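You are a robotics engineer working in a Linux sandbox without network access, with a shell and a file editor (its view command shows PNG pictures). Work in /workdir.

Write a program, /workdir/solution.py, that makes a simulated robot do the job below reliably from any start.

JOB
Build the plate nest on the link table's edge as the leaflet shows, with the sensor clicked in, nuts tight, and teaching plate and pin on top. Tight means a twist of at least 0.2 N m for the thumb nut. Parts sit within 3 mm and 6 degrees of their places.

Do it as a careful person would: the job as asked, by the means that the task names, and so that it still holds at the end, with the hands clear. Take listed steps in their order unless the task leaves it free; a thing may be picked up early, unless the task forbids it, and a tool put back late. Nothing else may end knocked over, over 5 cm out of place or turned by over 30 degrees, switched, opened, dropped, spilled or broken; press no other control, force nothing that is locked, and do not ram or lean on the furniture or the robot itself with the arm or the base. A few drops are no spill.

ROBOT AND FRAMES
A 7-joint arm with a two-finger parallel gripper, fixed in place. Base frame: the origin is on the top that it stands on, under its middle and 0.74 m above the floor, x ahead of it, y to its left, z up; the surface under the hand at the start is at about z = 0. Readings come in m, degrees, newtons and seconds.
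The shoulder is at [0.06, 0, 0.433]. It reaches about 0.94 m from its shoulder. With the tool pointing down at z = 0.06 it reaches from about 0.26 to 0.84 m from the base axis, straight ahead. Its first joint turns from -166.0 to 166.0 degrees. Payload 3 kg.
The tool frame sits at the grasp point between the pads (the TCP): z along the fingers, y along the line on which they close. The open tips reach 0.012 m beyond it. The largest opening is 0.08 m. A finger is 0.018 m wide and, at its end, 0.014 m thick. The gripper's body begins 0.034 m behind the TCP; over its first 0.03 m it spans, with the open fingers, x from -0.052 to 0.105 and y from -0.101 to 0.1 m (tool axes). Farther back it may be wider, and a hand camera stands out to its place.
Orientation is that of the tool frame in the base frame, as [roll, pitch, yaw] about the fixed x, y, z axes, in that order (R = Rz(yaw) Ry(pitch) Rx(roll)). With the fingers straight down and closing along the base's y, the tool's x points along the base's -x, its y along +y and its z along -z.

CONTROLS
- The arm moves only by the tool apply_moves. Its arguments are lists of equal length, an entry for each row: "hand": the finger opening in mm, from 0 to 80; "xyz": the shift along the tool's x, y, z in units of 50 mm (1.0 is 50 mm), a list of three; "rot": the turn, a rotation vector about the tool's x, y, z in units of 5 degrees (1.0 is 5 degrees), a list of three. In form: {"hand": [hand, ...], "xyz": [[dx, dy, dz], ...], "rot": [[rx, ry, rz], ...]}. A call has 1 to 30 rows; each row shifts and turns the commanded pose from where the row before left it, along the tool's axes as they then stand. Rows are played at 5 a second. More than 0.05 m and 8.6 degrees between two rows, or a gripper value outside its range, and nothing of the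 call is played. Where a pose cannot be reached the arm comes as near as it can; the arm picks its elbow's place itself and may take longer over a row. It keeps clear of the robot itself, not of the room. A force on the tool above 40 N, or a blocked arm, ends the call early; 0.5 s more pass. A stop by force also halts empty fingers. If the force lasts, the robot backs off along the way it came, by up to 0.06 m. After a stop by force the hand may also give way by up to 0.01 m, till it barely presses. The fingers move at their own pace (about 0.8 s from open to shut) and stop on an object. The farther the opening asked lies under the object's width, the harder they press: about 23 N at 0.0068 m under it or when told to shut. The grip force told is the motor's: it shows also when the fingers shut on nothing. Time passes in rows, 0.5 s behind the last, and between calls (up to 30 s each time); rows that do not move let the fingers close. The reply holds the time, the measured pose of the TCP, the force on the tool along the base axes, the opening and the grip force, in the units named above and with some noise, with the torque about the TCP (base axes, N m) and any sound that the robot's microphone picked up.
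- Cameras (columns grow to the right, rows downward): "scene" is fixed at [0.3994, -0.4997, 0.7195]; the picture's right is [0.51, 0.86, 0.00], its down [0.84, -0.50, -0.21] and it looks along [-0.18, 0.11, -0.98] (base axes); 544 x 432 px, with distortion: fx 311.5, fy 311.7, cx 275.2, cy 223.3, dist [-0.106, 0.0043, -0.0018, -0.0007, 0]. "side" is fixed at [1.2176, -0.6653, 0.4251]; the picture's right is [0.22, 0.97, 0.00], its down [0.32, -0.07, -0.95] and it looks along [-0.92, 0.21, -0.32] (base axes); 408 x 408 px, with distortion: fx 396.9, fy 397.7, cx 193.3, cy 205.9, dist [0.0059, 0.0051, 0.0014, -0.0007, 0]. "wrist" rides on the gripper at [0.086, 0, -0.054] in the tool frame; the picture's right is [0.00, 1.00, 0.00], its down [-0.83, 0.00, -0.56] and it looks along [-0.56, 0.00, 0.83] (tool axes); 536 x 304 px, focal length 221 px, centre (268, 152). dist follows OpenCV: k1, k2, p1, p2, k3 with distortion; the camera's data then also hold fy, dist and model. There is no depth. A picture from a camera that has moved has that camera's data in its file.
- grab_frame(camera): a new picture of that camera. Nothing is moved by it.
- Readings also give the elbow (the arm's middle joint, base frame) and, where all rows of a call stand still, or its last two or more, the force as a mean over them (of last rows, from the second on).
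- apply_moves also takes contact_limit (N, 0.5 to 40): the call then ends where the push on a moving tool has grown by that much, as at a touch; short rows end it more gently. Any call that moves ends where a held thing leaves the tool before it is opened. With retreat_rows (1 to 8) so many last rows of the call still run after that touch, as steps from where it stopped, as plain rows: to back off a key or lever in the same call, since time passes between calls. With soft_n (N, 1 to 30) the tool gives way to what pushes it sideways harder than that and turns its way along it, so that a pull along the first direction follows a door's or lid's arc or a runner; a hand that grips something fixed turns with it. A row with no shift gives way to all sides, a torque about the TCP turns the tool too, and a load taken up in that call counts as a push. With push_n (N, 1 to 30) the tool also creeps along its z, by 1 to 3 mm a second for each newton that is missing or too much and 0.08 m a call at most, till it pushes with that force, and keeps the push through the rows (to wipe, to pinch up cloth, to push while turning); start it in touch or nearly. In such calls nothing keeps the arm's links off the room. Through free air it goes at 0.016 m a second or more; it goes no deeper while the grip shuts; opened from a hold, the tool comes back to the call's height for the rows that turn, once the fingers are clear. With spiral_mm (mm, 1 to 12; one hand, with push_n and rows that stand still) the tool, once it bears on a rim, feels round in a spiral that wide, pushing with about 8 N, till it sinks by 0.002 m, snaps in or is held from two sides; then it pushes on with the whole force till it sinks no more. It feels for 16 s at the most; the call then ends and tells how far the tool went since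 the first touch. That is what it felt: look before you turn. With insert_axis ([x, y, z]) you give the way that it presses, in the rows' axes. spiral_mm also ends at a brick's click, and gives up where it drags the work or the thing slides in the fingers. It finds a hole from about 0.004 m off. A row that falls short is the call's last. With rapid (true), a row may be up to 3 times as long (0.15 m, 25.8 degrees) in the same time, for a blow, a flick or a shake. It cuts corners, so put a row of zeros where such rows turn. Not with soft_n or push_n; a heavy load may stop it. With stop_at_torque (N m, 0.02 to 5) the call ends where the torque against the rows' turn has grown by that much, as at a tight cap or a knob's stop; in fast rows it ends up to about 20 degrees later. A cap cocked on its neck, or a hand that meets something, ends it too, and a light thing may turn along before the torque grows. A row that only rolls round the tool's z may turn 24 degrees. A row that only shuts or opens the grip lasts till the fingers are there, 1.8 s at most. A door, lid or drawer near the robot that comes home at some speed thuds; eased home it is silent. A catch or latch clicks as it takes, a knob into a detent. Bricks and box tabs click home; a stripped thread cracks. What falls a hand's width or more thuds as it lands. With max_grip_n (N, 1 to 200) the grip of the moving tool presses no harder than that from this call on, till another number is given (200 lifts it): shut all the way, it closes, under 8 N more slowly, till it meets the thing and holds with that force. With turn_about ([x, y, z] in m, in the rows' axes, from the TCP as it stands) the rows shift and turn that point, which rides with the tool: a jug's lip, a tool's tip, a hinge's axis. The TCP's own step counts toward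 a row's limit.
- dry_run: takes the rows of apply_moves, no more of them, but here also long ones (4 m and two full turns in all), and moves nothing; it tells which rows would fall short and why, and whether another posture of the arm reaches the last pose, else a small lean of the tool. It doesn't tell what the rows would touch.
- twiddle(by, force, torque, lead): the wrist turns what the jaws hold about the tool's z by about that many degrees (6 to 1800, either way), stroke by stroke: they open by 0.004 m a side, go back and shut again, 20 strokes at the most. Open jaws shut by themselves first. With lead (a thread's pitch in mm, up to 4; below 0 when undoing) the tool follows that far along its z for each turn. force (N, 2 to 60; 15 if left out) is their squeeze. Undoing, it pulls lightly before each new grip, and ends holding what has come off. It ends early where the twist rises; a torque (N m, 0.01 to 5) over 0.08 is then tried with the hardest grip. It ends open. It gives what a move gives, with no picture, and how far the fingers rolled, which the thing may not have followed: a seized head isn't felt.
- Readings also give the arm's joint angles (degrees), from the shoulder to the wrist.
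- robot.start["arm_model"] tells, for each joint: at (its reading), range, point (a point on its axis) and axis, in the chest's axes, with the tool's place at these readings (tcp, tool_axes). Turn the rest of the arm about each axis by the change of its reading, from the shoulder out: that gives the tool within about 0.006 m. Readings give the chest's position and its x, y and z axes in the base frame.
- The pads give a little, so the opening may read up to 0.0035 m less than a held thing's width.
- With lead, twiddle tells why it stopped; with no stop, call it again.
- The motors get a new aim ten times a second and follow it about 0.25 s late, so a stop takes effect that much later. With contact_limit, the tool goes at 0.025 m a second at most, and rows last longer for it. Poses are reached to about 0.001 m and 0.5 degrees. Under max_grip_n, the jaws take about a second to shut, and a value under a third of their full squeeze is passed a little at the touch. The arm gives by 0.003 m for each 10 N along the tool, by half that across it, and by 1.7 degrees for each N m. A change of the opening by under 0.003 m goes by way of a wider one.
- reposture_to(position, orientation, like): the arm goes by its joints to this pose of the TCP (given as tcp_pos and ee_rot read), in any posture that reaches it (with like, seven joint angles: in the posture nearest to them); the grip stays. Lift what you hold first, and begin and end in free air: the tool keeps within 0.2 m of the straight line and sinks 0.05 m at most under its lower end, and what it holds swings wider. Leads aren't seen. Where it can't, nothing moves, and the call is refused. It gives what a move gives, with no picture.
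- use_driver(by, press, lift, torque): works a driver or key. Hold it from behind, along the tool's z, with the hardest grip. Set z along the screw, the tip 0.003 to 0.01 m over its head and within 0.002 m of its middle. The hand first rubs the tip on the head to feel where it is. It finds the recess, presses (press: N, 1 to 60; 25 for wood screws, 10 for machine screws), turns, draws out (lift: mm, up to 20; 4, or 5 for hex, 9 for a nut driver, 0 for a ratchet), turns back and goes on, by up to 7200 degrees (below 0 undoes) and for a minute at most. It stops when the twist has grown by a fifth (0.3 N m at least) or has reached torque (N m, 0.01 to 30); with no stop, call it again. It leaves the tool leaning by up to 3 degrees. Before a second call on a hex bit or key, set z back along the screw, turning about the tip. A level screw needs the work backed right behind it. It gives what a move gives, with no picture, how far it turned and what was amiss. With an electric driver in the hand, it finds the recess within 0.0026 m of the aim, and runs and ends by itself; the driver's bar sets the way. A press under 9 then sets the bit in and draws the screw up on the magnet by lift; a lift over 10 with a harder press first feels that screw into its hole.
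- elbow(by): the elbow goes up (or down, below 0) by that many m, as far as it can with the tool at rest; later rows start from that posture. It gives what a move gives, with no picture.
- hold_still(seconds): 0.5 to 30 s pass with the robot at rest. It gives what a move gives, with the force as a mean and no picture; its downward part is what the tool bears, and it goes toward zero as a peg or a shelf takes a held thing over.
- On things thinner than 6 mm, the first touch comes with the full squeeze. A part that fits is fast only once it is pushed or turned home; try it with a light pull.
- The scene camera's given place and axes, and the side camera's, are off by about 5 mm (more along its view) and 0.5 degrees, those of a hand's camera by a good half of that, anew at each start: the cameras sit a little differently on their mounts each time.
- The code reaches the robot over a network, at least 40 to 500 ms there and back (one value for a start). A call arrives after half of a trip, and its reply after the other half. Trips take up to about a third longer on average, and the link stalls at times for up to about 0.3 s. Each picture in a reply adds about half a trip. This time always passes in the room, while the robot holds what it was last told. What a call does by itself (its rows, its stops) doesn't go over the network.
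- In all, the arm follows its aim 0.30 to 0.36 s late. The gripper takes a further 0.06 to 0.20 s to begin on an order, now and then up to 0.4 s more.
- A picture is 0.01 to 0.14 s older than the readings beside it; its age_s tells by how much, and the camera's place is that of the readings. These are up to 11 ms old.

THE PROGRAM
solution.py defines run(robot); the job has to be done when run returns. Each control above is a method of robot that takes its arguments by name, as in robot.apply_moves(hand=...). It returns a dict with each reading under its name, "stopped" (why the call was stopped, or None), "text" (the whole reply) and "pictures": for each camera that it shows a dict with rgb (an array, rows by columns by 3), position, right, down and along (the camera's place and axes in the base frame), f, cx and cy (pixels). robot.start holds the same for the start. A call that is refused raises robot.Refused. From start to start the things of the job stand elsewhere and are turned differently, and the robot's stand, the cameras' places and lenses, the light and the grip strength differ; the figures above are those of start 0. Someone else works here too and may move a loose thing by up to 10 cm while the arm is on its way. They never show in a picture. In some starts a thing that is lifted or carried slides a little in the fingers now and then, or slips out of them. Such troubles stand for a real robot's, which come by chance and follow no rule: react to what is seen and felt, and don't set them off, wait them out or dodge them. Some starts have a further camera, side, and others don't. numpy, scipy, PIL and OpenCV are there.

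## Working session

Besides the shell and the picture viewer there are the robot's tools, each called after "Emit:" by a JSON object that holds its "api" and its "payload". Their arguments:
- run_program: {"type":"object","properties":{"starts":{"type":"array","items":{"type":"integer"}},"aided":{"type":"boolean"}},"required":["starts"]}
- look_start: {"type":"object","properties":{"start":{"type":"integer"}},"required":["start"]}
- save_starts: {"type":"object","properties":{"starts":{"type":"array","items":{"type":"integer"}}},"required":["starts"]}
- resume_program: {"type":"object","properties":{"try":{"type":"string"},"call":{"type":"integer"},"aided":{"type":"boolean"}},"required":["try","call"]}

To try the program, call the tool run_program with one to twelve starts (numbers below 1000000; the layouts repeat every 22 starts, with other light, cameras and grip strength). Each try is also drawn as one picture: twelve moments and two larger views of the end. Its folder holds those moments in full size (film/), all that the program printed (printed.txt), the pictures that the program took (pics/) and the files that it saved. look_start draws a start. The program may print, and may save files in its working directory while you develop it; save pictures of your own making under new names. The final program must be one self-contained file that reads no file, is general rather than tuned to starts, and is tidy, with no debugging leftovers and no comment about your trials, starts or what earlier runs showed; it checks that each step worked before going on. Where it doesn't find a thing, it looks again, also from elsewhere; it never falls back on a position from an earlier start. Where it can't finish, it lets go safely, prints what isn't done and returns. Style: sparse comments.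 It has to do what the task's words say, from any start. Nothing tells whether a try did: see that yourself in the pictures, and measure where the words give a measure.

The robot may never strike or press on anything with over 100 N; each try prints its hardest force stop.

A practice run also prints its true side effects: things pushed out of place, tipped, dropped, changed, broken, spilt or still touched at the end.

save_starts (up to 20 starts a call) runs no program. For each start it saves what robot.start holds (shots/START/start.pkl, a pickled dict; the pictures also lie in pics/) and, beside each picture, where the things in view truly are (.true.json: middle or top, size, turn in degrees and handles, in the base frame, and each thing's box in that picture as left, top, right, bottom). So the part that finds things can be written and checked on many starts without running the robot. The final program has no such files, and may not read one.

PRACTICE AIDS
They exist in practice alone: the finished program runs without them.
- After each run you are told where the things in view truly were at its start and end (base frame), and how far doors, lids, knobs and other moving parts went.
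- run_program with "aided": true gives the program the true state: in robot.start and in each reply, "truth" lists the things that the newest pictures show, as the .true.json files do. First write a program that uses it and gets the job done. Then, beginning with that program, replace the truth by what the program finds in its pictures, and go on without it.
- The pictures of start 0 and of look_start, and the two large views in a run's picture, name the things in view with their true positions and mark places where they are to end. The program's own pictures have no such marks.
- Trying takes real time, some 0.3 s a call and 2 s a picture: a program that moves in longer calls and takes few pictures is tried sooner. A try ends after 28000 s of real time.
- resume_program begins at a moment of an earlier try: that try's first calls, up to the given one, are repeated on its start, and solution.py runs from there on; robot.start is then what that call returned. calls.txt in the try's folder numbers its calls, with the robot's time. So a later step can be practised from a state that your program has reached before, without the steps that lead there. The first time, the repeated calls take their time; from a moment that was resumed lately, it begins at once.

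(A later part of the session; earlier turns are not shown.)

```bash
cd /workdir && cat src/d_view.py src/e_find.py
```

```text
# ---------------------------------------------------------------- pictures

def greenish(logs):
    green = logs[..., 1] - (logs[..., 0] + logs[..., 2]) / 2
    return (green > 0.08) & (green < 0.33) & (np.abs(logs[..., 0] - logs[..., 2]) < 0.6) & (logs[..., 1] > 4.1)


def sample(image, pixels, method=cv2.INTER_LINEAR):
    pixels = pixels.astype(np.float32)
    return cv2.remap(image, pixels.reshape(-1, pixels.shape[-2], 2), None, method, borderMode=cv2.BORDER_REPLICATE)


class Lens:
    """What the wrist pictures share: how the camera truly sits, and the colour of the table in them."""

    def __init__(self):
        self.mount = np.zeros(6)
        self.table, self.share = np.log([120.0, 132.0, 114.0]), 0.02

    def camera(self, tool):
        return tool @ CAMERA @ twist(self.mount)

    def balanced(self, logs):
        table = greenish(logs)
        if table.mean() > self.share:
            self.table, self.share = np.median(logs[table], 0), table.mean()
        logs = logs - self.table.astype(np.float32)
        table &= np.ptp(logs, axis=2) < 0.05
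        return logs - (np.float32(np.median(logs[table])) if table.mean() > 0.03 else 0)


class Sight:
    """What a camera sees from one place, with the fingers in the way."""

    def __init__(self, picture, pose, tool, gap):
        self.focal, self.centre = picture['f'], np.array([picture['cx'], picture['cy']]) - 0.5
        self.matrix = np.array([[self.focal, 0, self.centre[0]], [0, self.focal, self.centre[1]], [0, 0, 1]])
        self.size = np.array(picture['rgb'].shape[1::-1])
        self.tool, self.fingers = tool, finger_shape(round(gap))
        self.place(pose)

    def place(self, pose):
        self.pose, self.eye, self.inverse = pose, pose[:3, 3], inverse(pose)
        self.finger_row = self.project(apply(self.tool, self.fingers.corners))[:, 1].min() - 4

    def project(self, points):
        x, y, z = self.inverse[:3, :3] @ np.reshape(points, (-1, 3)).T + self.inverse[:3, 3:]
        pixels = np.stack([x, y], 1) * (self.focal / np.maximum(z, 1e-3))[:, None] + self.centre
        return pixels.reshape(np.shape(points)[:-1] + (2,))

    def frames(self, pixels, margin=3):
        x, y = (self.size - 1) / 2
        return (np.abs(pixels[..., 0] - x) < x - margin) & (np.abs(pixels[..., 1] - y) < y - margin)

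    def covers(self, centre, radius):
        local, slope = apply(self.inverse, centre), self.size / 2 / self.focal
        return np.all((np.abs(local[:2]) - slope * local[2]) / np.hypot(1, slope) < radius)

    def on_plane(self, pixels, height):
        rays = (np.reshape(pixels, (-1, 2)) - self.centre) / self.focal @ self.pose[:3, :2].T + self.pose[:3, 2]
        return self.eye + rays * (height - self.eye[2]) / np.minimum(rays[:, 2:], -1e-3)

    def shows(self, points, others):
        """Which points lie in the picture with neither a finger nor another thing before them."""
        pixels = self.project(points)
        shown = self.frames(pixels)
        blockers = [(t.bulk, t.pose, 0.3 * MM) for t in others]
        if (pixels[shown, 1] > self.finger_row).any():
            blockers.append((self.fingers, self.tool, -0.7 * MM))
        for shape, pose, slack in blockers:
            if shown.any():
                to_local = inverse(pose)
                shown[shown] = ~shape.hides(apply(to_local, self.eye), apply(to_local, points[shown]), slack)
        return shown

    def blockers(self, centre, radius, things):
        """The things that come near the line of sight to a ball."""
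        ray = centre - self.eye
        centres = np.reshape([t.centre for t in things], (-1, 3)) - self.eye
        gaps = np.linalg.norm(np.clip(centres @ ray / (ray @ ray), 0, 1)[:, None] * ray - centres, axis=1)
        line = self.eye + np.linspace(0, 1, 30)[:, None] * ray
        return [t for t, gap in zip(things, gaps) if gap < radius + t.shape.radius
                and t.bulk.depth(apply(inverse(t.pose), line)).min() < radius + 8 * MM]

    def outline(self, shape, pose, others, most=600):
        """The shape's edge samples that show: points, their normals in the picture and their lengths in pixels."""
        index, stride = shape.seen_edges(apply(inverse(pose), self.eye), most)
        index = index[self.shows(apply(pose, shape.point[index]), others)]
        points = apply(pose, shape.point[index])
        step = 1e4 * (self.project(points + 1e-4 * shape.tangent[index] @ pose[:3, :3].T) - self.project(points))
        return points, unit(step)[:, ::-1] * (1, -1), np.linalg.norm(step, axis=1) * shape.length[index] * stride

    def mask(self, things, grow=2):
        """The pixels that the fingers and these things cover."""
        mask = np.zeros(self.size[::-1], np.uint8)
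        t = np.linspace(0, 1, 9)[:, None, None, None]
        for shape, pose in [(self.fingers, self.tool)] + [(thing.bulk, thing.pose) for thing in things]:
            for solid in shape.solids:
                corners = apply(pose, solid.reshape(-1, 3))
                if len(corners) <= 8:
                    corners = (t * corners[:, None] + (1 - t) * corners).reshape(-1, 3)
                corners = corners[apply(self.inverse, corners)[:, 2] > 0.02]
                if len(corners) > 2:
                    cv2.fillConvexPoly(mask, cv2.convexHull(np.round(self.project(corners)).astype(np.int32)), 1)
        return cv2.dilate(mask, cv2.getStructuringElement(cv2.MORPH_ELLIPSE, (2 * grow + 1,) * 2)) > 0


class View(Sight):
    """A picture with its colours sorted and its edges marked."""

    def __init__(self, picture, lens, tool, gap, fixed=False):
        super().__init__(picture, lens.camera(tool), tool, gap)
        rgb = picture['rgb'].astype(np.float32)
        if fixed:
            self.place(frame(picture['position'], np.c_[picture['right'], picture['down'], picture['along']]))
        if 'dist' in picture:
            rgb = cv2.undistort(rgb, self.matrix, np.array(picture['dist']))
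        self.image = cv2.GaussianBlur(rgb, (0, 0), 0.6)
        self.colours = self._classify(lens.balanced(np.log(self.image + 6)))
        self.edges = {0: self._thin_edges()}

    @staticmethod
    def _classify(logs):
        red, blue, bright = logs[..., 0] - logs[..., 1], logs[..., 2] - logs[..., 1], logs.max(2)
        strength, hue = np.hypot(red - 0.13, blue - 0.1), np.degrees(np.arctan2(blue - 0.1, red - 0.13))
        table = ramp(np.hypot(red, blue), 0.11, 0.06)
        grey = ramp(strength, 0.22, 0.14) * (1 - table)
        colours = {name: ramp(strength, 0.2, 0.3) * ramp(np.abs(hue - middle), width + 3, width - 3)
                   for name, middle, width in (('red', 0, 17), ('orange', -41, 23), ('yellow', -84, 20), ('blue', 125, 35))}
        dull = ramp(strength, 0.3, 0.22)
        colours.update(table=table, white=grey * ramp(bright, 0.0, 0.2),
                       black=np.maximum(grey * ramp(bright, 0.1, -0.15), dull * ramp(bright, -0.55, -0.85)))
        ground = cv2.medianBlur(np.clip(128 + 60 * logs, 0, 255).astype(np.uint8), 31)
        odd = np.abs(logs - (ground - np.float32(128)) / 60).max(2)
        colours['steel'] = ramp(odd, 0.06, 0.16) * dull
        glint = cv2.morphologyEx(logs.mean(2), cv2.MORPH_TOPHAT, np.ones((5, 5), np.uint8))
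        colours['glint'] = cv2.dilate(ramp(glint, 0.06, 0.2) * dull, np.ones((5, 5), np.uint8))
        return colours

    def _thin_edges(self):
        gx, gy = (cv2.Sobel(self.image, cv2.CV_32F, *order, scale=0.125) for order in ((1, 0), (0, 1)))
        xx, yy, xy = (gx * gx).sum(2), (gy * gy).sum(2), (gx * gy).sum(2)
        power = xx + yy + 1e-3
        self.faint = 2 * np.sqrt(np.percentile(power, 30)) + 0.012 * (self.image.mean(2) + 30)
        across = np.arctan2(2 * xy, xx - yy) / 2
        step = 1.6 * np.dstack([np.cos(across), np.sin(across)])
        pixels = np.dstack(np.meshgrid(*map(np.arange, self.size)))
        beside = np.maximum(sample(power, pixels + step), sample(power, pixels - step))
        weight = ramp(power / beside, 0.7, 1.3) / (power + 2 * self.faint ** 2)
        return np.dstack([(xx - yy) * weight, 2 * xy * weight]).astype(np.float32)

    def edge_map(self, blur):
        """Strength and doubled angle of the picture's edges."""
        if blur not in self.edges:
            self.edges[blur] = cv2.GaussianBlur(self.edges[0], (0, 0), blur) * np.float32(np.hypot(1, blur))
        return self.edges[blur]

    def offsets(self, pixels, normals, spread):
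        """How far along each normal the likeliest edge lies, and how much it counts."""
        steps = np.arange(-int(10 * spread) - 4, int(10 * spread) + 5) * 0.25
        line = pixels[:, None] + steps[:, None] * normals[:, None]
        sideways = normals[:, None, ::-1] * (1, -1)
        profile = sum(sample(self.image, line + k * sideways, cv2.INTER_CUBIC) for k in (-1, 0, 1)) / 3
        slope = np.linalg.norm(profile[:, 4:] - profile[:, :-4], axis=2)
        before, slope, after, steps = slope[:, :-2], slope[:, 1:-1], slope[:, 2:], steps[3:-3]
        faint = sample(self.faint, pixels[None])[0][:, None]
        worth = (slope >= before) * (slope > after) * (slope > faint) * slope / (slope + 3 * faint)
        best = np.arange(len(pixels)), np.argmax(worth * np.exp(-0.5 * (steps / (1.5 * spread)) ** 2), axis=1)
        bend = np.minimum(before[best] - 2 * slope[best] + after[best], -1e-6)
        offsets = steps[best[1]] + 0.25 * np.clip(0.5 * (before[best] - after[best]) / bend, -1, 1)
        return offsets, worth[best] / (1 + (offsets / (0.8 * spread)) ** 2) ** 2


# ---------------------------------------------------------------- fitting shapes to pictures

def leeway_of(*values):
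    return np.array(values) * np.repeat([MM, DEG], 3)


LYING = leeway_of(20, 20, 0.01, 0.01, 0.01, 30)
MOUNT = leeway_of(3, 3, 3, 0.3, 0.3, 0.3)


def sweep(thing, poses, moves, views, others, blur=0, most=90):
    """Edge and colour agreement, and the pixels of edge behind it, for each pose shifted by each move."""
    edge, length, colour, area = np.zeros((4, len(poses), len(moves)))
    centres = np.array([apply(pose, thing.shape.centre) for pose in poses])
    radius = thing.shape.radius + np.linalg.norm(centres - centres.mean(0), axis=1).max()
    for view in views:
        if not view.covers(centres.mean(0), radius):
            continue
        depth = max(apply(view.inverse, centres.mean(0))[2], 0.05)
        near = view.blockers(centres.mean(0), radius, others)
        edges = view.edge_map(round(2 * blur * view.focal / depth) / 2)
        for i, pose in enumerate(poses):
            points, normals, lengths = view.outline(thing.shape, pose, near, most)
            if len(points):
                pixels = view.project(points + moves[:, None])
                doubled = np.c_[normals[:, 0] ** 2 - normals[:, 1] ** 2, 2 * normals[:, 0] * normals[:, 1]]
                weights = view.frames(pixels) * lengths
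                edge[i] += np.sum(np.sum(sample(edges, pixels) * doubled, 2) * weights, 1)
                length[i] += weights.sum(1)
                spots = apply(pose, thing.spots)
                spots = spots[view.shows(spots, near)]
                if len(spots):
                    pixels = view.project(spots + moves[:, None])
                    weights = view.frames(pixels) / depth
                    colour[i] += np.sum(sample(view.colours[thing.colour], pixels) * weights, 1)
                    area[i] += weights.sum(1)
    return edge / (length + 25), colour / (area + 10), length


def judge(thing, pose, views, others):
    return [float(x[0, 0]) for x in sweep(thing, [pose], np.zeros((1, 3)), views, others, most=600)]


def equations(view, shape, pose, pivot, others, spread):
    """Normal equations for a twist of the shape in the pivot's frame, followed by a twist of the camera."""
    points, normals, lengths = view.outline(shape, pose, others)
    if len(points) < 4:
        return np.zeros((12, 12)), np.zeros(12)
    offsets, weights = view.offsets(view.project(points), normals, spread)
    local = apply(view.inverse, points)
    slope = np.c_[normals, -np.sum(normals * local[:, :2], 1) / local[:, 2]] * view.focal / local[:, 2:]
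    turned = slope @ (inverse(pivot) @ view.pose)[:3, :3].T
    J = np.c_[turned, np.cross(apply(inverse(pivot), points), turned), -slope, -np.cross(local, slope)]
    weights = weights * np.minimum(lengths, 5) / 3
    return J.T @ (J * weights[:, None]), J.T @ (weights * offsets)


def refine(shape, pose, views, others, leeway, pivot, spread):
    """Pulls a pose onto the edges in the pictures; leeway is how far it may shift and turn in the pivot's frame."""
    change, start, centre = np.zeros(6), inverse(pivot) @ pose, apply(pose, shape.centre)
    views = [(view, view.blockers(centre, shape.radius, others)) for view in views if view.covers(centre, shape.radius)]
    for spread in np.geomspace(spread, 0.7, 5).tolist() + [0.7]:
        H, g = np.diag(leeway ** -2.0), -change / leeway ** 2
        for view, near in views:
            matrix, vector = equations(view, shape, pose, pivot @ shift(*change[:3]), near, spread)
            H, g = H + matrix[:6, :6], g + vector[:6]
        change = change + np.linalg.solve(H, g)
        pose = pivot @ twist(change) @ start
    return pose


def calibrate(lens, things, views, scene, spreads):
    """Fits the camera's seat together with the places of things that were seen from several sides."""
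    for spread in spreads:
        weights = np.r_[np.tile(LYING, len(things)), MOUNT] ** -2.0
        H, g = np.diag(weights), -weights * np.r_[np.zeros(6 * len(things)), lens.mount]
        for i, thing in enumerate(things):
            index = np.r_[6 * i:6 * i + 6, -6:0]
            for view in views:
                matrix, vector = equations(view, thing.shape, thing.pose, shift(*thing.centre),
                                           [t for t in scene if t is not thing], spread)
                H[np.ix_(index, index)] += matrix
                g[index] += vector
        change = np.linalg.solve(H, g).reshape(-1, 6)
        for thing, step in zip(things, change):
            thing.pose = shift(*thing.centre) @ twist(step) @ shift(*-thing.centre) @ thing.pose
        lens.mount = lens.mount + change[-1]
        for view in views:
            view.place(lens.camera(view.tool))


# ---------------------------------------------------------------- finding things

def disc(radius, step):
    count = int(radius / step)
    moves = grid(*[np.arange(-count, count + 1) * step] * 2, [0.0])
    return moves[np.linalg.norm(moves, axis=1) <= radius + 1e-9]


def headings(thing, rest, step):
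    """The ways a thing can be turned while it lies in one of its rests."""
    span = 2 * np.pi / max(thing.fold, 1)
    count = 1 if abs(rest[2, 2]) > 0.9 and not thing.fold else int(np.ceil(span * thing.shape.radius / step))
    return [turn(z=span * i / count) @ rest for i in range(count)]


def search(thing, poses, moves, step, views, others, leeway=LYING, axes=None, possible=None):
    """The best fit near any of the poses shifted by any of the moves."""
    edge, colour, _ = sweep(thing, poses, moves, views, others, 0.6 * step, 50)
    scores = edge + 0.6 * colour
    depth = min(np.linalg.norm(view.eye - poses[0][:3, 3]) for view in views)
    spread = np.clip(0.7 * step * views[0].focal / depth, 1.2, 6)
    ranked = [shift(*moves[scores[i].argmax()]) @ poses[i] for i in np.argsort(-scores.max(1))[:8]]
    best = list(itertools.islice(filter(possible or np.any, ranked), 2)) or ranked[:1]
    return max((polish(thing, pose, views, others, leeway, axes, spread) for pose in best), key=lambda fit: fit.score)


def polish(thing, pose, views, others, leeway, axes=None, spread=2.0):
    refined = refine(thing.shape, pose, views, others, leeway, frame(apply(pose, thing.shape.centre), axes), spread)
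    if not thing.fold:
        refined = refined @ turn(z=-rotvec(inverse(pose) @ refined)[2])
    return Fit(thing, refined, views, others)


class Fit:
    def __init__(self, thing, pose, views, others):
        self.pose = pose
        self.edge, self.colour, self.pixels = judge(thing, pose, views, others)
        self.score = self.edge + 0.3 * self.colour
        if thing.kind == 'sensor' and not upright(pose):
            self.score += 0.2 * lens_agreement(thing, pose, views, others)
        self.likely = self.edge > 0.14 and self.colour > 0.3
        self.sure = self.edge > 0.27 and self.pixels > 9000 * thing.shape.radius

    def __repr__(self):
        return f'e{self.edge:.2f} c{self.colour:.2f} px{self.pixels:.0f} at {(self.pose[:3, 3] / MM).round(1)} up{self.pose[2, 2]:.2f}'


def lens_agreement(sensor, pose, views, others):
    """Above 0 if the sensor's dark end shows where this pose has it."""
    votes = [0.0]
    for view, (height, side) in itertools.product(views, ((0.0, -1), (sensor.shape.high[2], 1))):
        point = apply(pose, [(0, 0, height)])
        if side * unit(view.eye - point[0]) @ pose[:3, 2] > 0.3 and view.shows(point, others)[0]:
            votes.append(side * (1 - 2 * sample(view.colours[sensor.colour], view.project(point))[0, 0]))
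    return np.mean(votes)


def distinct(points, apart):
    kept = []
    for point in points:
        if all(np.linalg.norm(point - other) > apart for other in kept):
            kept.append(point)
    return kept


class Scene:
    """Where everything is believed to be."""

    def __init__(self):
        self.link = Thing('link table', LINK, 'black')
        self.leaflet = Thing('leaflet', LEAFLET, 'white', bulk=LEAFLET_BULK, berth=9 * MM)
        self.holder = Thing('parts holder', HOLDER, 'white')
        self.stand = Thing('stand', STAND, 'black', berth=5 * MM)
        self.stand.pose = np.eye(4)
        self.parts = kit()
        self.table = np.zeros((0, 2), np.float32)

    def known(self, *but):
        things = [self.stand, self.leaflet, self.link, self.holder] + self.parts
        return [t for t in things if t.pose is not None and t not in but]

    def missing(self):
        parts = sorted(self.parts, key=lambda t: (t.colour == 'steel', t.colour == 'black', -t.shape.radius))
        return [t for t in [self.leaflet, self.link, self.holder] + parts if t.pose is None]

    def add_table(self, view):
        green = cv2.erode(((view.colours['table'] > 0.9) & ~view.mask([], 6)).astype(np.uint8), np.ones((5, 5), np.uint8))
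        _, labels, stats, _ = cv2.connectedComponentsWithStats(green)
        points = view.on_plane(np.argwhere((labels > 0) & (stats[labels, 4] > 2000))[:, ::-1], 0)[:, :2]
        points = np.vstack([self.table, points[np.linalg.norm(points, axis=1) < 1.3]])
        if len(points):
            self.table = cv2.convexHull(points.astype(np.float32))[:, 0]

    def inland(self, points):
        """Distance from the table's edge, below 0 beyond it."""
        inward = unit(np.roll(self.table, -1, 0) - self.table)[:, ::-1] * (-1, 1)
        return (np.atleast_2d(points)[:, :2] @ inward.T - np.sum(self.table * inward, 1)).min(1)

    def room_for(self, thing, pose):
        """Whether a thing could lie there: on the table, in nothing else and not right under the link table's top."""
        centre = apply(pose, thing.shape.centre)
        points = np.vstack([apply(pose, thinned(thing.skin, 300)), centre, np.maximum(centre, (-np.inf, -np.inf, 0.038))])
        return self.inland(centre)[0] > -0.01 and all(
            t.bulk.depth(apply(inverse(t.pose), points)).min() > -3.5 * MM - t.berth for t in self.known(thing))

    def link_fits(self, views):
        """The link table shows by its red dot on black."""
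        dot, seeds = np.array([-70, 72.1, LINK_Z]) * MM, []
        for view in views:
            dark = cv2.blur(view.colours['black'], (25, 25))
            red = (view.colours['red'] > 0.5) & ~view.mask(self.known())
            _, _, stats, middles = cv2.connectedComponentsWithStats(red.astype(np.uint8))
            for middle, area in zip(middles[1:], stats[1:, 4]):
                seed = view.on_plane(middle, dot[2])[0]
                size = area * (apply(view.inverse, seed)[2] / view.focal) ** 2 / (np.pi * (7 * MM) ** 2)
                if 0.3 < size < 2.5 and area > 3 and self.inland(seed)[0] > 0:
                    seeds.append((-sample(dark, middle[None, None])[0, 0], tuple(seed)))
        for seed in distinct([np.array(seed) for _, seed in sorted(seeds)], 8 * MM)[:4]:
            poses = [shift(*seed) @ turn(z=a) @ shift(*-dot) for a in np.arange(0, 360, 4) * DEG]
            yield search(self.link, poses, disc(5 * MM, 5 * MM), 5 * MM, views, self.known())

    def leaflet_fits(self, views):
        """The leaflet is the one big white sheet, with table round it."""
        def sheet(places):
            return np.c_[0.21 * places[:, 0], -0.096 + 0.153 * places[:, 1], 0.265 * np.maximum(places[:, 1], 0)]

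        face = sheet(grid(np.linspace(-0.93, 0.93, 6), [0.04, 0.3, 0.6, 0.95]))
        round_it = sheet(np.vstack([grid(np.linspace(-0.93, 0.93, 8), [-0.12]), grid([-1.08, 1.08], [0.05, 0.25, 0.5])]))
        maps = []
        for view in views:
            free, white, table = ~view.mask(self.known()), view.colours['white'], view.colours['table']
            maps.append([cv2.blur((m * free).astype(np.float32), (9, 9)) for m in (white - 3 * table, table - white)])

        def ranked(places, yaws):
            votes = np.zeros((len(yaws), len(places)))
            for (view, pair), (i, yaw) in itertools.product(zip(views, maps), enumerate(yaws)):
                for vote, points in zip(pair, (face, round_it)):
                    pixels = view.project(apply(turn(z=yaw), points) + places[:, None])
                    votes[i] += np.sum(sample(vote, pixels) * view.frames(pixels), 1)
            return [(places[votes[i].argmax()], yaws[i]) for i in np.argsort(-votes.max(1))]

        places = disc(1.1, 0.03)
        for place, yaw in ranked(places[self.inland(places) > -0.05], np.arange(0, 360, 10) * DEG)[:3]:
            place, yaw = ranked(place + disc(0.05, 0.007), yaw + np.arange(-8, 9, 2) * DEG)[0]
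            poses = [shift(*place) @ turn(z=yaw + a * DEG) for a in range(-4, 5)]
            yield search(self.leaflet, poses, disc(0.025, 4 * MM), 4 * MM, views, self.known())

    def patches(self, views, colour, heights, width, others):
        """Places where the pictures agree on a patch of colour that nothing known accounts for, the best first."""
        cell, low = 3 * MM, self.table.min(0)
        size = np.ceil((self.table.max(0) - low) / cell).astype(int)
        columns, rows = np.arange(size[0], dtype=np.float32), np.arange(size[1], dtype=np.float32)[:, None]
        votes = np.zeros((size[1], size[0], 2), np.float32)
        for view in views:
            free = (~view.mask(others)).astype(np.float32)
            layers = np.dstack([view.colours[colour] * free, free])
            for height in heights:
                to_view = view.matrix @ view.inverse[:3] @ [[cell, 0, low[0]], [0, cell, low[1]], [0, 0, height], [0, 0, 1]]
                depth = float(to_view[2, 0]) * columns + float(to_view[2, 1]) * rows + float(to_view[2, 2])
                weight = (depth > 0.03) * (0.8 / len(heights) / np.maximum(depth, 0.15))
                votes += weight[..., None] * cv2.warpPerspective(layers, to_view, size, flags=cv2.WARP_INVERSE_MAP | 1)
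        votes = cv2.GaussianBlur(votes, (0, 0), 0.25 * width / cell)
        share = votes[..., 0] / (votes[..., 1] + 1)
        share -= 0.95 * cv2.GaussianBlur(share, (0, 0), 1.4 * width / cell)
        peaks = np.argwhere((share > 0.1) & (share >= cv2.dilate(share, np.ones((5, 5), np.uint8))))
        peaks = peaks[np.argsort(-share[tuple(peaks.T)])]
        places = np.c_[low + cell * peaks[:, ::-1], np.zeros(len(peaks))]
        return distinct(places[self.inland(places) > 0][:60], 0.5 * width)

    def levels(self, thing):
        """The flat tops that a fallen part may lie on: their heights, and the things that they belong to."""
        tops = [(self.link, LINK_Z), (self.link, BRACKET_Z), (self.holder, 18.6)]
        tops += [(part, part.shape.solids[0][1, 0, 2] / MM) for part in self.parts if part.fold == 2]
        return [(t.pose[2, 3] + height * MM, t) for t, height in tops if t in self.known(thing)]

    def seeds(self, thing, views, fallen, level=0.0, support=None):
        size, others = thing.shape.high - thing.shape.low, self.known(thing)
        if support:
            others = [t for t in others if t.colour == thing.colour != 'black' or t.shape.radius < 0.04]
        heights = level + np.array([0.15, 0.55] if fallen else [0.3, 0.65]) * size[2]
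        seeds = self.patches(views, thing.colour, heights, size[:2].mean(), others)
        if thing.colour == 'steel':
            seeds = distinct(self.patches(views, 'glint', level + size[2:], 8 * MM, others)[:8] + seeds[:10], 5 * MM)
        seeds = [seed + level * UP for seed in seeds]
        if support:
            seeds = [s for s in seeds if support.shape.depth(apply(inverse(support.pose), [s - 2 * MM * UP]))[0] < 0]
        return seeds[:{'steel': 18, 'black': 12}.get(thing.colour, 4) // (3 if support else 1)]

    def fits(self, thing, views, fallen):
        """Places for a thing; one that may have fallen can lie any way up, and on top of something."""
        if thing is self.link or thing is self.leaflet:
            yield from self.link_fits(views) if thing is self.link else self.leaflet_fits(views)
            return
        step, others = max(2.5 * MM, thing.shape.radius / 16), self.known(thing)
        moves = disc(0.5 * thing.shape.radius + 3 * MM, step)
        for level in [(0.0, None)] + self.levels(thing) * fallen:
            for seed in self.seeds(thing, views, fallen, *level):
                near = sorted([v for v in views if v.shows(seed[None] + 0.02 * UP, [self.leaflet]).all()],
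                              key=lambda view: np.linalg.norm(view.eye - seed))[:4]
                for rest in thing.rests[:None if fallen else 1] if near else ():
                    poses = [shift(*seed) @ pose for pose in headings(thing, rest, 2.5 * step)]
                    if thing.colour not in ('black', 'steel') or sweep(thing, poses[::3], moves, near, others, step / 2, 40)[0].max() > 0.1:
                        yield search(thing, poses, moves, step, near, others, possible=functools.partial(self.room_for, thing))
```

```bash
cd /workdir && cat src/f_room.py src/g_look.py src/h_plan.py
```

```text
# ---------------------------------------------------------------- free space

AMPLE = 20 * MM


class Room:
    """The space that the known things leave for the arm."""

    def __init__(self, things, model):
        self.things, self.model = things, model
        self.skins = [apply(t.pose, t.skin) for t in things]
        self.low = np.array([skin.min(0) - t.berth for skin, t in zip(self.skins, things)])
        self.high = np.array([skin.max(0) + t.berth for skin, t in zip(self.skins, things)])

    def _near(self, low, high):
        index = np.flatnonzero(np.all((self.low < high + AMPLE) & (self.high > low - AMPLE), axis=1))
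        return [(self.things[i], self.skins[i]) for i in index]

    def gap(self, shape, pose):
        """The distance from a shape to the nearest thing, up to AMPLE."""
        corners, to_local, gap = apply(pose, shape.corners), inverse(pose), AMPLE
        for thing, skin in self._near(corners.min(0), corners.max(0)):
            local = to_local[:3, :3] @ skin.T + to_local[:3, 3:]
            beyond = np.maximum(shape.low[:, None] - local, local - shape.high[:, None]).max(0)
            local = local[:, beyond < gap + thing.berth]
            if local.size:
                gap = min(gap, shape.depth(local.T).min() - thing.berth)
        return gap

    def hand_gap(self, tool, opening):
        """What is left between the hand and anything else; below 0 if it comes too near."""
        fingers = finger_shape(round(opening))
        if apply(tool, fingers.corners)[:, 2].min() < 0.5 * MM or apply(tool, HAND.corners)[:, 2].min() < 2.5 * MM:
            return -AMPLE
        gap = self.gap(fingers, tool) - 0.7 * MM
        return gap if gap < 0 else min(gap, self.gap(HAND, tool) - 3 * MM)

    def arm_clear(self, joints):
        centres, radii = self.model.links(joints)
        return np.all(centres[:, 2] > radii + 0.01) and all(
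            np.all(t.bulk.depth(apply(inverse(t.pose), centres)) > radii)
            for t, _ in self._near((centres - radii[:, None]).min(0), (centres + radii[:, None]).max(0)))

    def posture(self, tool, seed=None):
        """Joint angles that reach the pose with the arm clear, or None."""
        joints = self.model.reach(tool) if seed is None else self.model.solve(tool, seed, slack=3.5 * DEG)
        return joints if joints is not None and self.arm_clear(joints) else None

    def margin(self, tool, opening, load):
        gap = self.hand_gap(tool, opening)
        return gap if load is None or gap < 0 else min(gap, self.gap(load.shape, tool @ load.grip))

    def line_clear(self, start, end, opening, load):
        """Whether a straight move keeps its distance, as far as its ends allow."""
        count = int(distance(start, end) / 0.015) + 2
        margins = [self.margin(blend(start, end, i / count), opening, load) for i in range(count + 1)]
        return min(margins[1:-1]) > min(margins[0], margins[-1], 5 * MM) - 1 * MM

    def swing_clear(self, start, end, opening, load, floor):
        count = int(np.abs(end - start) @ [0.8, 0.8, 0.6, 0.5, 0.25, 0.25, 0.15] / 0.025) + 1
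        for i in sorted(range(count + 1), key=lambda i: abs(i - count / 2)):
            joints = start + (end - start) * i / count
            tool = self.model.forward(joints)[0]
            if tool[2, 3] < floor or self.margin(tool, opening, load) < 12 * MM or not self.arm_clear(joints):
                return False
        return True

    def lifts(self, tool, height, opening, load, seed=None):
        """A pose at least that high, and its joint angles, that a straight line from the tool leads to."""
        outward = (tool[:3, 3] - self.model.shoulder) * (1, 1, 0)
        radius, rise = np.linalg.norm(outward), max(height - tool[2, 3], 0)
        ease = np.clip(np.clip(radius, 0.36, 0.7) - radius, -rise, rise) * unit(outward)
        for move in [np.zeros(3), ease, -0.8 * rise * tool[:3, 2] * (1, 1, 0)] + compass(0.7 * rise, 8 * (rise > 0.05)):
            pose = shift(*move) @ raised(tool, rise)
            joints = self.posture(pose, seed) if self.margin(pose, opening, load) > 12 * MM else None
            if joints is not None and (not rise or self.line_clear(tool, pose, opening, load)):
                return pose, joints
        return None

    def route(self, start, joints, goal, opening, load, floor):
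        """The lowest way to the goal: where to rise to, and the postures to swing through from there."""
        for height in (0.0, 0.12, 0.15, 0.19, 0.24, 0.29, 0.34, 0.38):
            first = self.lifts(start, max(height, floor), opening, load, joints)
            last = first and self.lifts(goal, max(height, floor), opening, load)
            if last and self.swing_clear(first[1], last[1], opening, load, max(floor - 0.025, 0.07)):
                swing = last[1] - first[1]
                hops = int(np.abs(swing) @ [1, 0.5, 1, 0.3, 0.2, 0.2, 0.1] / (75 * DEG)) + 1
                postures = [first[1] + swing * i / hops for i in range(1, hops)]
                return first[0], [(self.model.forward(q)[0], q) for q in postures] + [last]
        return None


# ---------------------------------------------------------------- moving about and looking

class Trouble(Exception):
    """A step went wrong and has to be begun afresh."""


class Replan(Exception):
    """Things do not lie quite as the plan had them."""


class Hopeless(Exception):
    """The job cannot be finished."""


class Explorer:
    """Moves the hand through free space and keeps the scene up to date from its pictures."""

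    def __init__(self, robot):
        self.robot, self.arm, self.lens, self.scene = robot, Arm(robot), Lens(), Scene()
        self.optics = robot.start['pictures']['wrist']
        self.overview = View(robot.start['pictures']['scene'], Lens(), self.arm.pose, self.arm.gap, fixed=True)
        self.scene.add_table(self.overview)
        self.views, self.held = [], None

    def room(self, *but):
        return Room(self.scene.known(self.held, *but), self.arm.model)

    def floor(self):
        """Until the tall things are known the hand stays above them."""
        return 0.33 if self.scene.leaflet.pose is None or self.scene.link.pose is None else 0.0

    def travel(self, goal, opening=None):
        arm = self.arm
        opening = arm.opening if opening is None else opening
        width = arm.gap if self.held else max(opening, arm.gap)
        route = self.room().route(arm.pose, arm.joints, goal, width, self.held, self.floor())
        if route is None:
            raise Trouble('there is no free way for the arm')
        rise, swings = route
        if distance(rise, arm.pose) > 2 * MM or opening != arm.opening:
            self.move([rise], opening)
        for pose, joints in swings:
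            try:
                arm.reposture(pose, joints)
            except self.robot.Refused as refusal:
                raise Trouble('the arm cannot swing that way') from refusal
            if arm.reading['stopped']:
                raise Trouble('the arm was stopped on its way')
        if distance(arm.aim, goal) > 0.1 * MM:
            self.move([goal] * 3)

    def move(self, poses, opening=None, **options):
        if not self.arm.play(poses, opening, **options):
            raise Trouble('the arm was stopped on its way')

    def look(self):
        if self.held:
            self.held.pose = self.arm.pose @ self.held.grip
        picture = self.robot.grab_frame(camera='wrist')['pictures']['wrist']
        view = View(picture, self.lens, self.arm.pose, self.arm.gap + 2 * bool(self.held))
        self.views = self.views[-19:] + [view]
        return view

    def viewpoints(self, aim, ranges):
        """Sights of a point from all round."""
        for span, pitch, yaw in itertools.product(ranges, (30, 5), range(0, 360, 40)):
            camera = self.lens.camera(tool_pose((0, 0, 0), yaw * DEG, pitch * DEG))
            place = aim - span * unit(camera[:3, 2] - 0.12 * camera[:3, 1]) - camera[:3, 3]
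            place[2] = max(place[2], self.floor())
            tool = tool_pose(place, yaw * DEG, pitch * DEG)
            yield Sight(self.optics, self.lens.camera(tool), tool, 80)

    def visit(self, sights, worth):
        """Takes a picture from the best of the sights that the arm can get to."""
        room, options = self.room(), []
        for value, sight in sorted(((worth(s), s) for s in sights), key=lambda pair: -pair[0]):
            joints = room.posture(sight.tool) if value > 0 and room.hand_gap(sight.tool, 80) > 14 * MM else None
            if joints is not None:
                options.append((value / (1 + 0.08 * np.abs(joints - self.arm.joints).sum()), sight.tool))
            if len(options) == 8:
                break
        for _, tool in sorted(options, key=lambda option: -option[0]):
            if room.route(self.arm.pose, self.arm.joints, tool, 80, None, self.floor()):
                self.travel(tool, 80)
                return self.look()
        return None

    def look_closer(self, thing):
        spots, others = apply(thing.pose, thing.spots), self.scene.known(thing)
        before = [unit(view.eye - thing.centre) for view in self.views if view.shows(spots, others).mean() > 0.5]

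        def worth(sight):
            ray = sight.eye - thing.centre
            novelty = min([np.linalg.norm(unit(ray) - earlier) for earlier in before] + [0.6])
            return sight.shows(spots, others).mean() ** 2 * (0.2 + novelty) / np.linalg.norm(ray)

        span = 0.15 + 1.5 * thing.shape.radius
        return self.visit(self.viewpoints(thing.centre, (span, span + 0.06)), worth)

    def look_further(self, centre, radius, span):
        """Looks at the stretch of table that has been seen least."""
        scene, shoulder = self.scene, self.arm.model.shoulder
        cells = disc(0.9, 0.03) + (shoulder[0], shoulder[1], 0.015)
        cells = cells[scene.inland(cells) > 0]
        for thing in scene.known():
            cells = cells[thing.bulk.depth(apply(inverse(thing.pose), cells)) > 3 * MM]
        tall = [t for t in scene.known() if t.shape.radius > 0.12]

        def seen(sight):
            return sight.shows(cells, tall) * (0.4 / np.linalg.norm(cells - sight.eye, axis=1)) ** 2

        need = np.exp(-1.5 * sum(map(seen, self.views), np.zeros(len(cells))))
        need /= 1 + (np.linalg.norm((cells - centre)[:, :2], axis=1) / radius) ** 4
        cells, need = cells[need > 0.03 * need.max()], need[need > 0.03 * need.max()]
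        nearby = np.linalg.norm(cells[::3, None] - cells, axis=2) < 0.35 * span
        aims = distinct(cells[::3][np.argsort(-(nearby @ need))], 0.4 * span)[:3]
        sights = [sight for aim in aims for sight in self.viewpoints(aim, [span])]
        return self.visit(sights, lambda sight: need @ np.minimum(seen(sight), 1))

    def locate(self, thing, fits, fallen):
        """Gives a thing the best place that the pictures offer, and tells how well it fits."""
        key = thing.kind, thing.colour
        if key not in fits:
            views = self.views + [self.overview] * (thing is self.scene.leaflet)
            fits[key] = sorted(self.scene.fits(thing, views, fallen), key=lambda fit: -fit.score)
        for fit in fits[key]:
            if fit.likely and self.scene.room_for(thing, fit.pose):
                thing.pose = fit.pose
                return fit
        return None

    def confirm(self, thing, fits, fallen):
        """Finds a thing; where the pictures leave a doubt it looks from nearer."""
        doubted = []
        for _ in range(4):
            thing.pose = None
            fit = self.locate(thing, fits, fallen)
            note(thing, fit)
            if fit is None or sum(distance(fit.pose, pose) < 0.012 for pose in doubted) > 1:
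                return
            if fit.sure and (doubted or upright(fit.pose) and not fallen):
                return
            doubted.append(fit.pose)
            if not self.look_closer(thing):
                return
            fits.clear()
        thing.pose = None

    def survey(self, things, centre, radius, fallen=False):
        """Looks over the table till these things are found, or more pictures bring nothing."""
        for count in range(14):
            fits = {}
            for thing in self.scene.missing():
                if thing in things and self.views:
                    self.confirm(thing, fits, thing in self.scene.parts and (fallen or count % 3 == 2))
            if all(thing.pose is not None for thing in things):
                return True
            view = self.look_further(centre, radius * (1 + count / 6), 0.4 if count < 6 or self.floor() else 0.24)
            if view:
                self.scene.add_table(view)
        return False

    def explore(self):
        scene = self.scene
        guess = max(scene.link_fits([self.overview]), key=lambda fit: fit.score, default=None)
        centre = guess.pose[:3, 3] if guess and guess.likely else self.arm.pose[:3, 3]
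        note('guess', guess)
        if not self.survey([scene.link, scene.leaflet], centre, 0.3):
            raise Trouble('the link table and the leaflet were not both found')
        self.calibrate()
        self.survey(scene.missing(), scene.link.centre, 0.42)

    def calibrate(self):
        """Learns how the camera sits from pictures of the link table with only the last joint turned."""
        link, views, room = self.scene.link, [], self.room()
        place = apply(link.pose, (0, 0, 0.155))
        outward = np.arctan2(*(place - self.arm.model.shoulder)[1::-1])
        for roll in (-190, -100, -10, 80):
            tool = tool_pose(place, outward + (180 - roll) * DEG)
            if room.hand_gap(tool, 80) > 13 * MM and room.posture(tool) is not None:
                self.travel(tool, 80)
                views.append(self.look())
        calibrate(self.lens, [link], views, self.scene.known(), (6, 4, 3, 2, 1.4, 1, 0.7, 0.7, 0.7))
        for view in self.views:
            view.place(self.lens.camera(view.tool))
        note('mount', (self.lens.mount[:3] / MM).round(2), (self.lens.mount[3:] / DEG).round(2),
             [Fit(link, link.pose, [view], self.scene.known(link)) for view in views])


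# ---------------------------------------------------------------- planning

PAD, PAD_MIDDLE, HOVER = 8.7 * MM, 3 * MM, 65 * MM
NUT_GRIP, NUT_OPEN = 18 * MM, 36
ALL_ROUND = range(0, 360, 15)
Hold = collections.namedtuple('Hold', 'width height floor headings asides entry')
HOLDS = {  # in mm: where the pads take a part, what they must stay above, and how deep it goes into its place
    'sensor': Hold(15.8, 26, 8, ALL_ROUND, (0, 3, 6), BRACKET_Z - LINK_Z),
    'spacer': Hold(43.6, 10, 0, (0, 180), (0, 10, 20, 30), STUD_Z - BRACKET_Z),
    'deck': Hold(49.8, 5, 0, (0, 180), (0, 10, 20), STUD_Z - DECK_Z + 10),
    'nut': Hold(25.8, 11, 0, ALL_ROUND, (0, 3, 6), STUD_Z - THREAD_Z),
    'guide': Hold(21.8, 24, 12, (0, 90, 180, 270), (0, 4, 8, 11), 12),
    'plate': Hold(28.0, 20, 7.2, ALL_ROUND, (0, 3, 6), 10),
    'pin': Hold(16.0, 29, 18, ALL_ROUND, (0, 3, 6), 18),
}
PRESS_SPOTS = {  # where a fingertip can bear on a part to slide it, in each quarter of its top
    'spacer': ((18, 0), (33, 11)), 'deck': ((20, 0), (58, 0), (60, 28)), 'plate': ((45, 0), (0, 30), (48, 28)), 'nut': ((0, 0),),
}
Plan = collections.namedtuple('Plan', 'cost grasp goal')
NO_PLAN = Plan(np.inf, None, None)


def crowding(gap):
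    return 4 * np.exp(-gap / (2.5 * MM))


def strain(joints):
    """The cost of a stretched arm or a wrist near the end of its turn."""
    roll = abs(joints[6] / DEG + 45)
    return 0.03 * max(45 - joints[3] / DEG, 0) ** 1.5 + 0.3 * max(-26 - joints[5] / DEG, 0) + 0.002 * roll + 0.1 * max(roll - 140, 0)


class Grasp:
    """A way to take a part where it lies."""

    def __init__(self, part, pose, heading, yaw, pitch, aside):
        hold = HOLDS[part.kind]
        floor = apply(pose, part.shape.corners)[:, 2].min() + hold.floor * MM * upright(pose)
        middle = apply(pose, (0, 0, hold.height * MM)) + aside * MM * np.array([np.cos(yaw), np.sin(yaw), 0])
        middle[2] = max(middle[2], floor + PAD * (abs(np.sin(pitch * DEG)) + np.cos(pitch * DEG)) + 1.8 * MM)
        self.tool = backed(tool_pose(middle, yaw, pitch * DEG), PAD_MIDDLE)
        self.grip = inverse(self.tool) @ pose
        self.family = (heading if part.fold or not upright(pose) else 0, pitch, aside)
        self.cost = 0.04 * abs(pitch) + 0.003 * max(abs(pitch) - 20, 0) ** 2 + 1.5 * abs(aside) / hold.asides[-1]
        self.opening = self.approach = self.exit = self.effort = None

    @classmethod
    def all(cls, part, pose):
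        hold, found = HOLDS[part.kind], []
        pitches = (-30, -20, -10, -5, 0, 5, 10, 20, 30, 37, 44) if upright(pose) else (-30, -20, 0, 15, 30, 38, 45)
        for heading in hold.headings:
            across = (pose @ turn(z=heading * DEG))[:3, 1]
            if abs(across[2]) < 0.13:
                found += [cls(part, pose, heading, np.arctan2(-across[0], across[1]), pitch, aside)
                          for pitch in pitches for aside in {side * a for a in hold.asides for side in SIDES}]
        return sorted(found, key=lambda grasp: grasp.cost)


class Planner:
    """Chooses how to take one part from among other things, and where to put it."""

    def __init__(self, scene, model, part, things=None):
        self.scene, self.model, self.part, self.width = scene, model, part, HOLDS[part.kind].width
        self.room = Room(scene.known(part) if things is None else things, model)
        self.grasps = {}

    def taking(self, grasp):
        """The cost of getting the fingers round the part and the part out of its place."""
        room = self.room
        if room.hand_gap(grasp.tool, self.width + 5) < 0 or HAND.depth(apply(grasp.grip, self.part.skin)).min() < 3 * MM:
            return np.inf
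        joints = room.posture(grasp.tool)
        cost = np.inf if joints is None else self.way_in(grasp)
        grasp.exit = self.way_out(grasp) if cost < np.inf else None
        return np.inf if grasp.exit is None else cost + 20 * np.linalg.norm(grasp.exit) + strain(joints)

    def way_in(self, grasp):
        """Chooses the opening and two poses to come by, along the fingers or else from the side; gives the cost."""
        room, tool = self.room, grasp.tool
        over = apply(tool @ grasp.grip, self.part.shape.corners)[:, 2].max() - tool[2, 3] + 0.018
        ways = [(0, backed(tool, HOVER), backed(tool, 0.045))]
        ways += [(3, shift(*way) @ raised(tool, HOVER), raised(tool, over)) for way in compass(0.05, 8)]
        for extra, hover, knee in ways:
            if room.hand_gap(hover, self.width + 14) > 5 * MM and all(room.posture(pose) is not None for pose in (hover, knee)):
                path = [blend(tool, knee, t) for t in (0, 0.3, 0.6, 1)] + [blend(knee, hover, 0.5)]
                gaps = [(min(room.hand_gap(pose, self.width + spare) for pose in path), spare) for spare in (14, 9, 5)]
                options = [(crowding(gap) + crowding(spare * MM / 2), self.width + spare) for gap, spare in gaps if gap > 0]
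                if options:
                    cost, grasp.opening = min(options)
                    grasp.approach = [inverse(tool) @ hover, inverse(tool) @ knee]
                    return cost + extra
        return np.inf

    def way_out(self, grasp):
        """The sideways move, if any is needed, after which the part can rise."""
        def gaps(tool):
            return np.array([self.room.gap(self.part.shape, tool @ grasp.grip), self.room.hand_gap(tool, self.width)])

        tool = raised(grasp.tool, 2 * MM)
        least = np.minimum(gaps(tool) - 0.5 * MM, (2.5 * MM, 1.5 * MM))
        ways = [way for length in (6, 12, 20, 32, 48) for way in compass(length * MM, 12)]
        for way in [np.zeros(3)] + ways:
            out = shift(*way) @ tool
            path = [raised(out, h * MM) for h in (30, 40, 20, 10, 50, 70)] + [blend(tool, out, t) for t in (1, 0.6, 0.3)]
            if all(np.all(gaps(pose) > least) for pose in path) and self.room.posture(raised(out, 0.07)) is not None:
                return way
        return None

    def leaving(self, grip, goal, entry):
        """The cost of bringing the held part down onto the goal, so deep into a seat, and letting it go."""
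        room, tool = self.room, goal @ inverse(grip)
        if lean(tool) > 64 or room.hand_gap(tool, self.width + 7) < -0.5 * MM:
            return np.inf
        above = raised(tool, entry + 0.035)
        gap = min(room.hand_gap(pose, self.width + 7) for pose in (
            raised(tool, 6 * MM), blend(tool, above, 0.5), above, backed(raised(tool, 3 * MM), 0.03)))
        joints = room.posture(tool) if gap > 0 else None
        if joints is None or room.posture(above) is None:
            return np.inf
        return crowding(gap) + (0.05 if entry else 0.02) * lean(tool) + strain(joints)

    def best_leaving(self, grip, goal, entry):
        """The cheapest of the goal's alike turns."""
        count = self.part.fold or 18
        goals = [goal @ turn(z=2 * np.pi * i / count) for i in range(count)]
        return min(((self.leaving(grip, goal, entry), goal) for goal in goals), key=lambda pair: pair[0])

    def best(self, pose, goal, entry, limit):
        """The cheapest way under the limit to bring the part from this pose to the goal."""
        if pose.tobytes() not in self.grasps:
            self.grasps[pose.tobytes()] = Grasp.all(self.part, pose)
        plan, leavings = NO_PLAN, {}
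        for grasp in self.grasps[pose.tobytes()]:
            if grasp.cost + leavings.get(grasp.family, [0])[0] + 0.4 >= limit:
                continue
            if grasp.effort is None:
                grasp.effort = grasp.cost + self.taking(grasp)
            if grasp.effort < limit:
                if grasp.family not in leavings:
                    cost, turned = self.best_leaving(grasp.grip, goal, entry)
                    leavings[grasp.family] = cost, turned @ inverse(grasp.grip)
                cost, tool = leavings[grasp.family]
                if grasp.effort + cost < limit:
                    limit = grasp.effort + cost
                    plan = Plan(limit, grasp, tool @ grasp.grip)
        return plan

    def to_seat(self, pose, seat, limit=13.0):
        return self.best(pose, seat, HOLDS[self.part.kind].entry * MM, limit)

    def openness(self, places):
        """For places on the table: the room round the part there, and what crowding and reach would cost."""
        radius = np.linalg.norm((places - self.model.shoulder)[:, :2], axis=1)
        free = self.scene.inland(places) + 0.03
        for thing, height in itertools.product(self.room.things, (0.005, 0.04, 0.085)):
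            free = np.minimum(free, thing.bulk.depth(apply(inverse(thing.pose), places + height * UP)) - 3 * thing.berth)
        size = np.abs(np.r_[self.part.shape.low[:2], self.part.shape.high[:2]]).max()
        free = np.where(self.scene.inland(places) > size + 0.02, free - size, -1)
        return free, 25 * np.maximum(0.075 - free, 0) + 12 * np.maximum(np.abs(radius - 0.52) - 0.13, 0)

    def stopovers(self, near, rest):
        """Poses in the open in which the part can be set down for a new grasp."""
        places = disc(0.7, 0.02) + self.model.shoulder * (1, 1, 0)
        free, cost = self.openness(places)
        cost = cost + 2 * np.linalg.norm(places - near, axis=1)
        spots = distinct(places[free > 0.015][np.argsort(cost[free > 0.015])][:150], 0.06)[:4]
        count = 1 if upright(rest) and not self.part.fold else 8 // max(self.part.fold, 1)
        return [shift(*spot) @ turn(z=i * np.pi / 4) @ rest for spot in spots for i in range(count)]

    def to_stopover(self, pose, later, seat, limit=14.0):
        """A way to a place from which, as things will stand later, the seat is an easy move."""
        for stop in later.stopovers(pose[:3, 3], np.eye(4)):
            plan = self.best(pose, stop, 0, limit)
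            if plan.grasp and later.to_seat(stop, seat, 4.5).grasp:
                return plan
        return NO_PLAN

    def fingertip_poses(self, pose):
        """Tool poses in which the shut fingertips bear on the part."""
        part = self.part
        if upright(pose):
            top = part.shape.solids[0][1, 0, 2] / MM
            spots = {(i * x, j * y, top) for x, y in PRESS_SPOTS.get(part.kind, ()) for i, j in CORNERS}
            spots = [apply(pose, np.array(spot) * MM) for spot in sorted(spots, key=np.linalg.norm)]
        else:
            spots = [np.r_[apply(pose, (0, 0, HOLDS[part.kind].height * MM))[:2], apply(pose, part.shape.corners)[:, 2].max()]]
        return [tool_pose(spot, yaw * DEG, pitch * DEG) @ shift(9 * MM * np.sign(pitch), 0, -11.7 * MM)
                for pitch in (0, 12, -12, 24, -24, 36) for spot in spots for yaw in range(0, 360, 20)]

    def slide(self, pose, later, seat):
        """Where to press on the part, and the way to slide it along the table to where it can be taken."""
        room, shape = self.room, self.part.shape

        def hand_clear(tool):
            return room.hand_gap(tool, 0) > 2 * MM and room.posture(tool) is not None

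        def part_clear(way):
            count = int(np.linalg.norm(way) / (8 * MM)) + 1
            return all(room.gap(shape, shift(*way * (i + 1) / count) @ pose) > least for i in range(count))

        itself, least = Room([self.part.at(pose)], self.model), min(room.gap(shape, pose) - 0.5 * MM, 4 * MM)
        tools = (tool for tool in self.fingertip_poses(pose) if itself.hand_gap(raised(tool, 3 * MM), 0) > 1.5 * MM
                 and hand_clear(tool) and hand_clear(raised(tool, 0.03)) and hand_clear(backed(tool, HOVER)))
        tools = sorted(itertools.islice(tools, 30), key=lambda tool: crowding(room.hand_gap(tool, 0) / 2) + 0.04 * lean(tool)
                       + strain(room.posture(tool)))
        ways = disc(0.2, 0.0125)
        cost = later.openness(apply(pose, shape.centre) * (1, 1, 0) + ways)[1] + 4 * np.linalg.norm(ways, axis=1)
        ways = (way for way in ways[np.argsort(cost)] if np.linalg.norm(way) > 0.02 and part_clear(way))
        for way in itertools.islice(ways, 12 if tools else 0):
            tool = next((tool for tool in tools if all(hand_clear(shift(*t * way) @ tool) for t in np.linspace(1, 0.1, 8))), None)
            if tool is not None and later.to_seat(shift(*way) @ pose, seat, 5.0 if upright(pose) else 13.0).grasp:
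                return tool, way
        return None

    def stroke(self, seat):
        """The yaw from which an upright hand can turn a nut farthest, and how far."""
        outward = np.arctan2(*(seat[:3, 3] - self.model.shoulder)[1::-1])
        yaws = outward + np.arange(360, 89, -15) * DEG
        tools = [tool_pose(seat[:3, 3] + NUT_GRIP * UP, yaw) for yaw in yaws]
        clear = [self.room.hand_gap(tool, NUT_OPEN) > 0 and self.room.posture(tool) is not None for tool in tools]
        runs = [[yaws[i] for i in run] for free, run in itertools.groupby(range(len(yaws)), clear.__getitem__) if free]
        run = max(runs, key=len, default=[0.0])
        return run[0], run[0] - run[-1]
```

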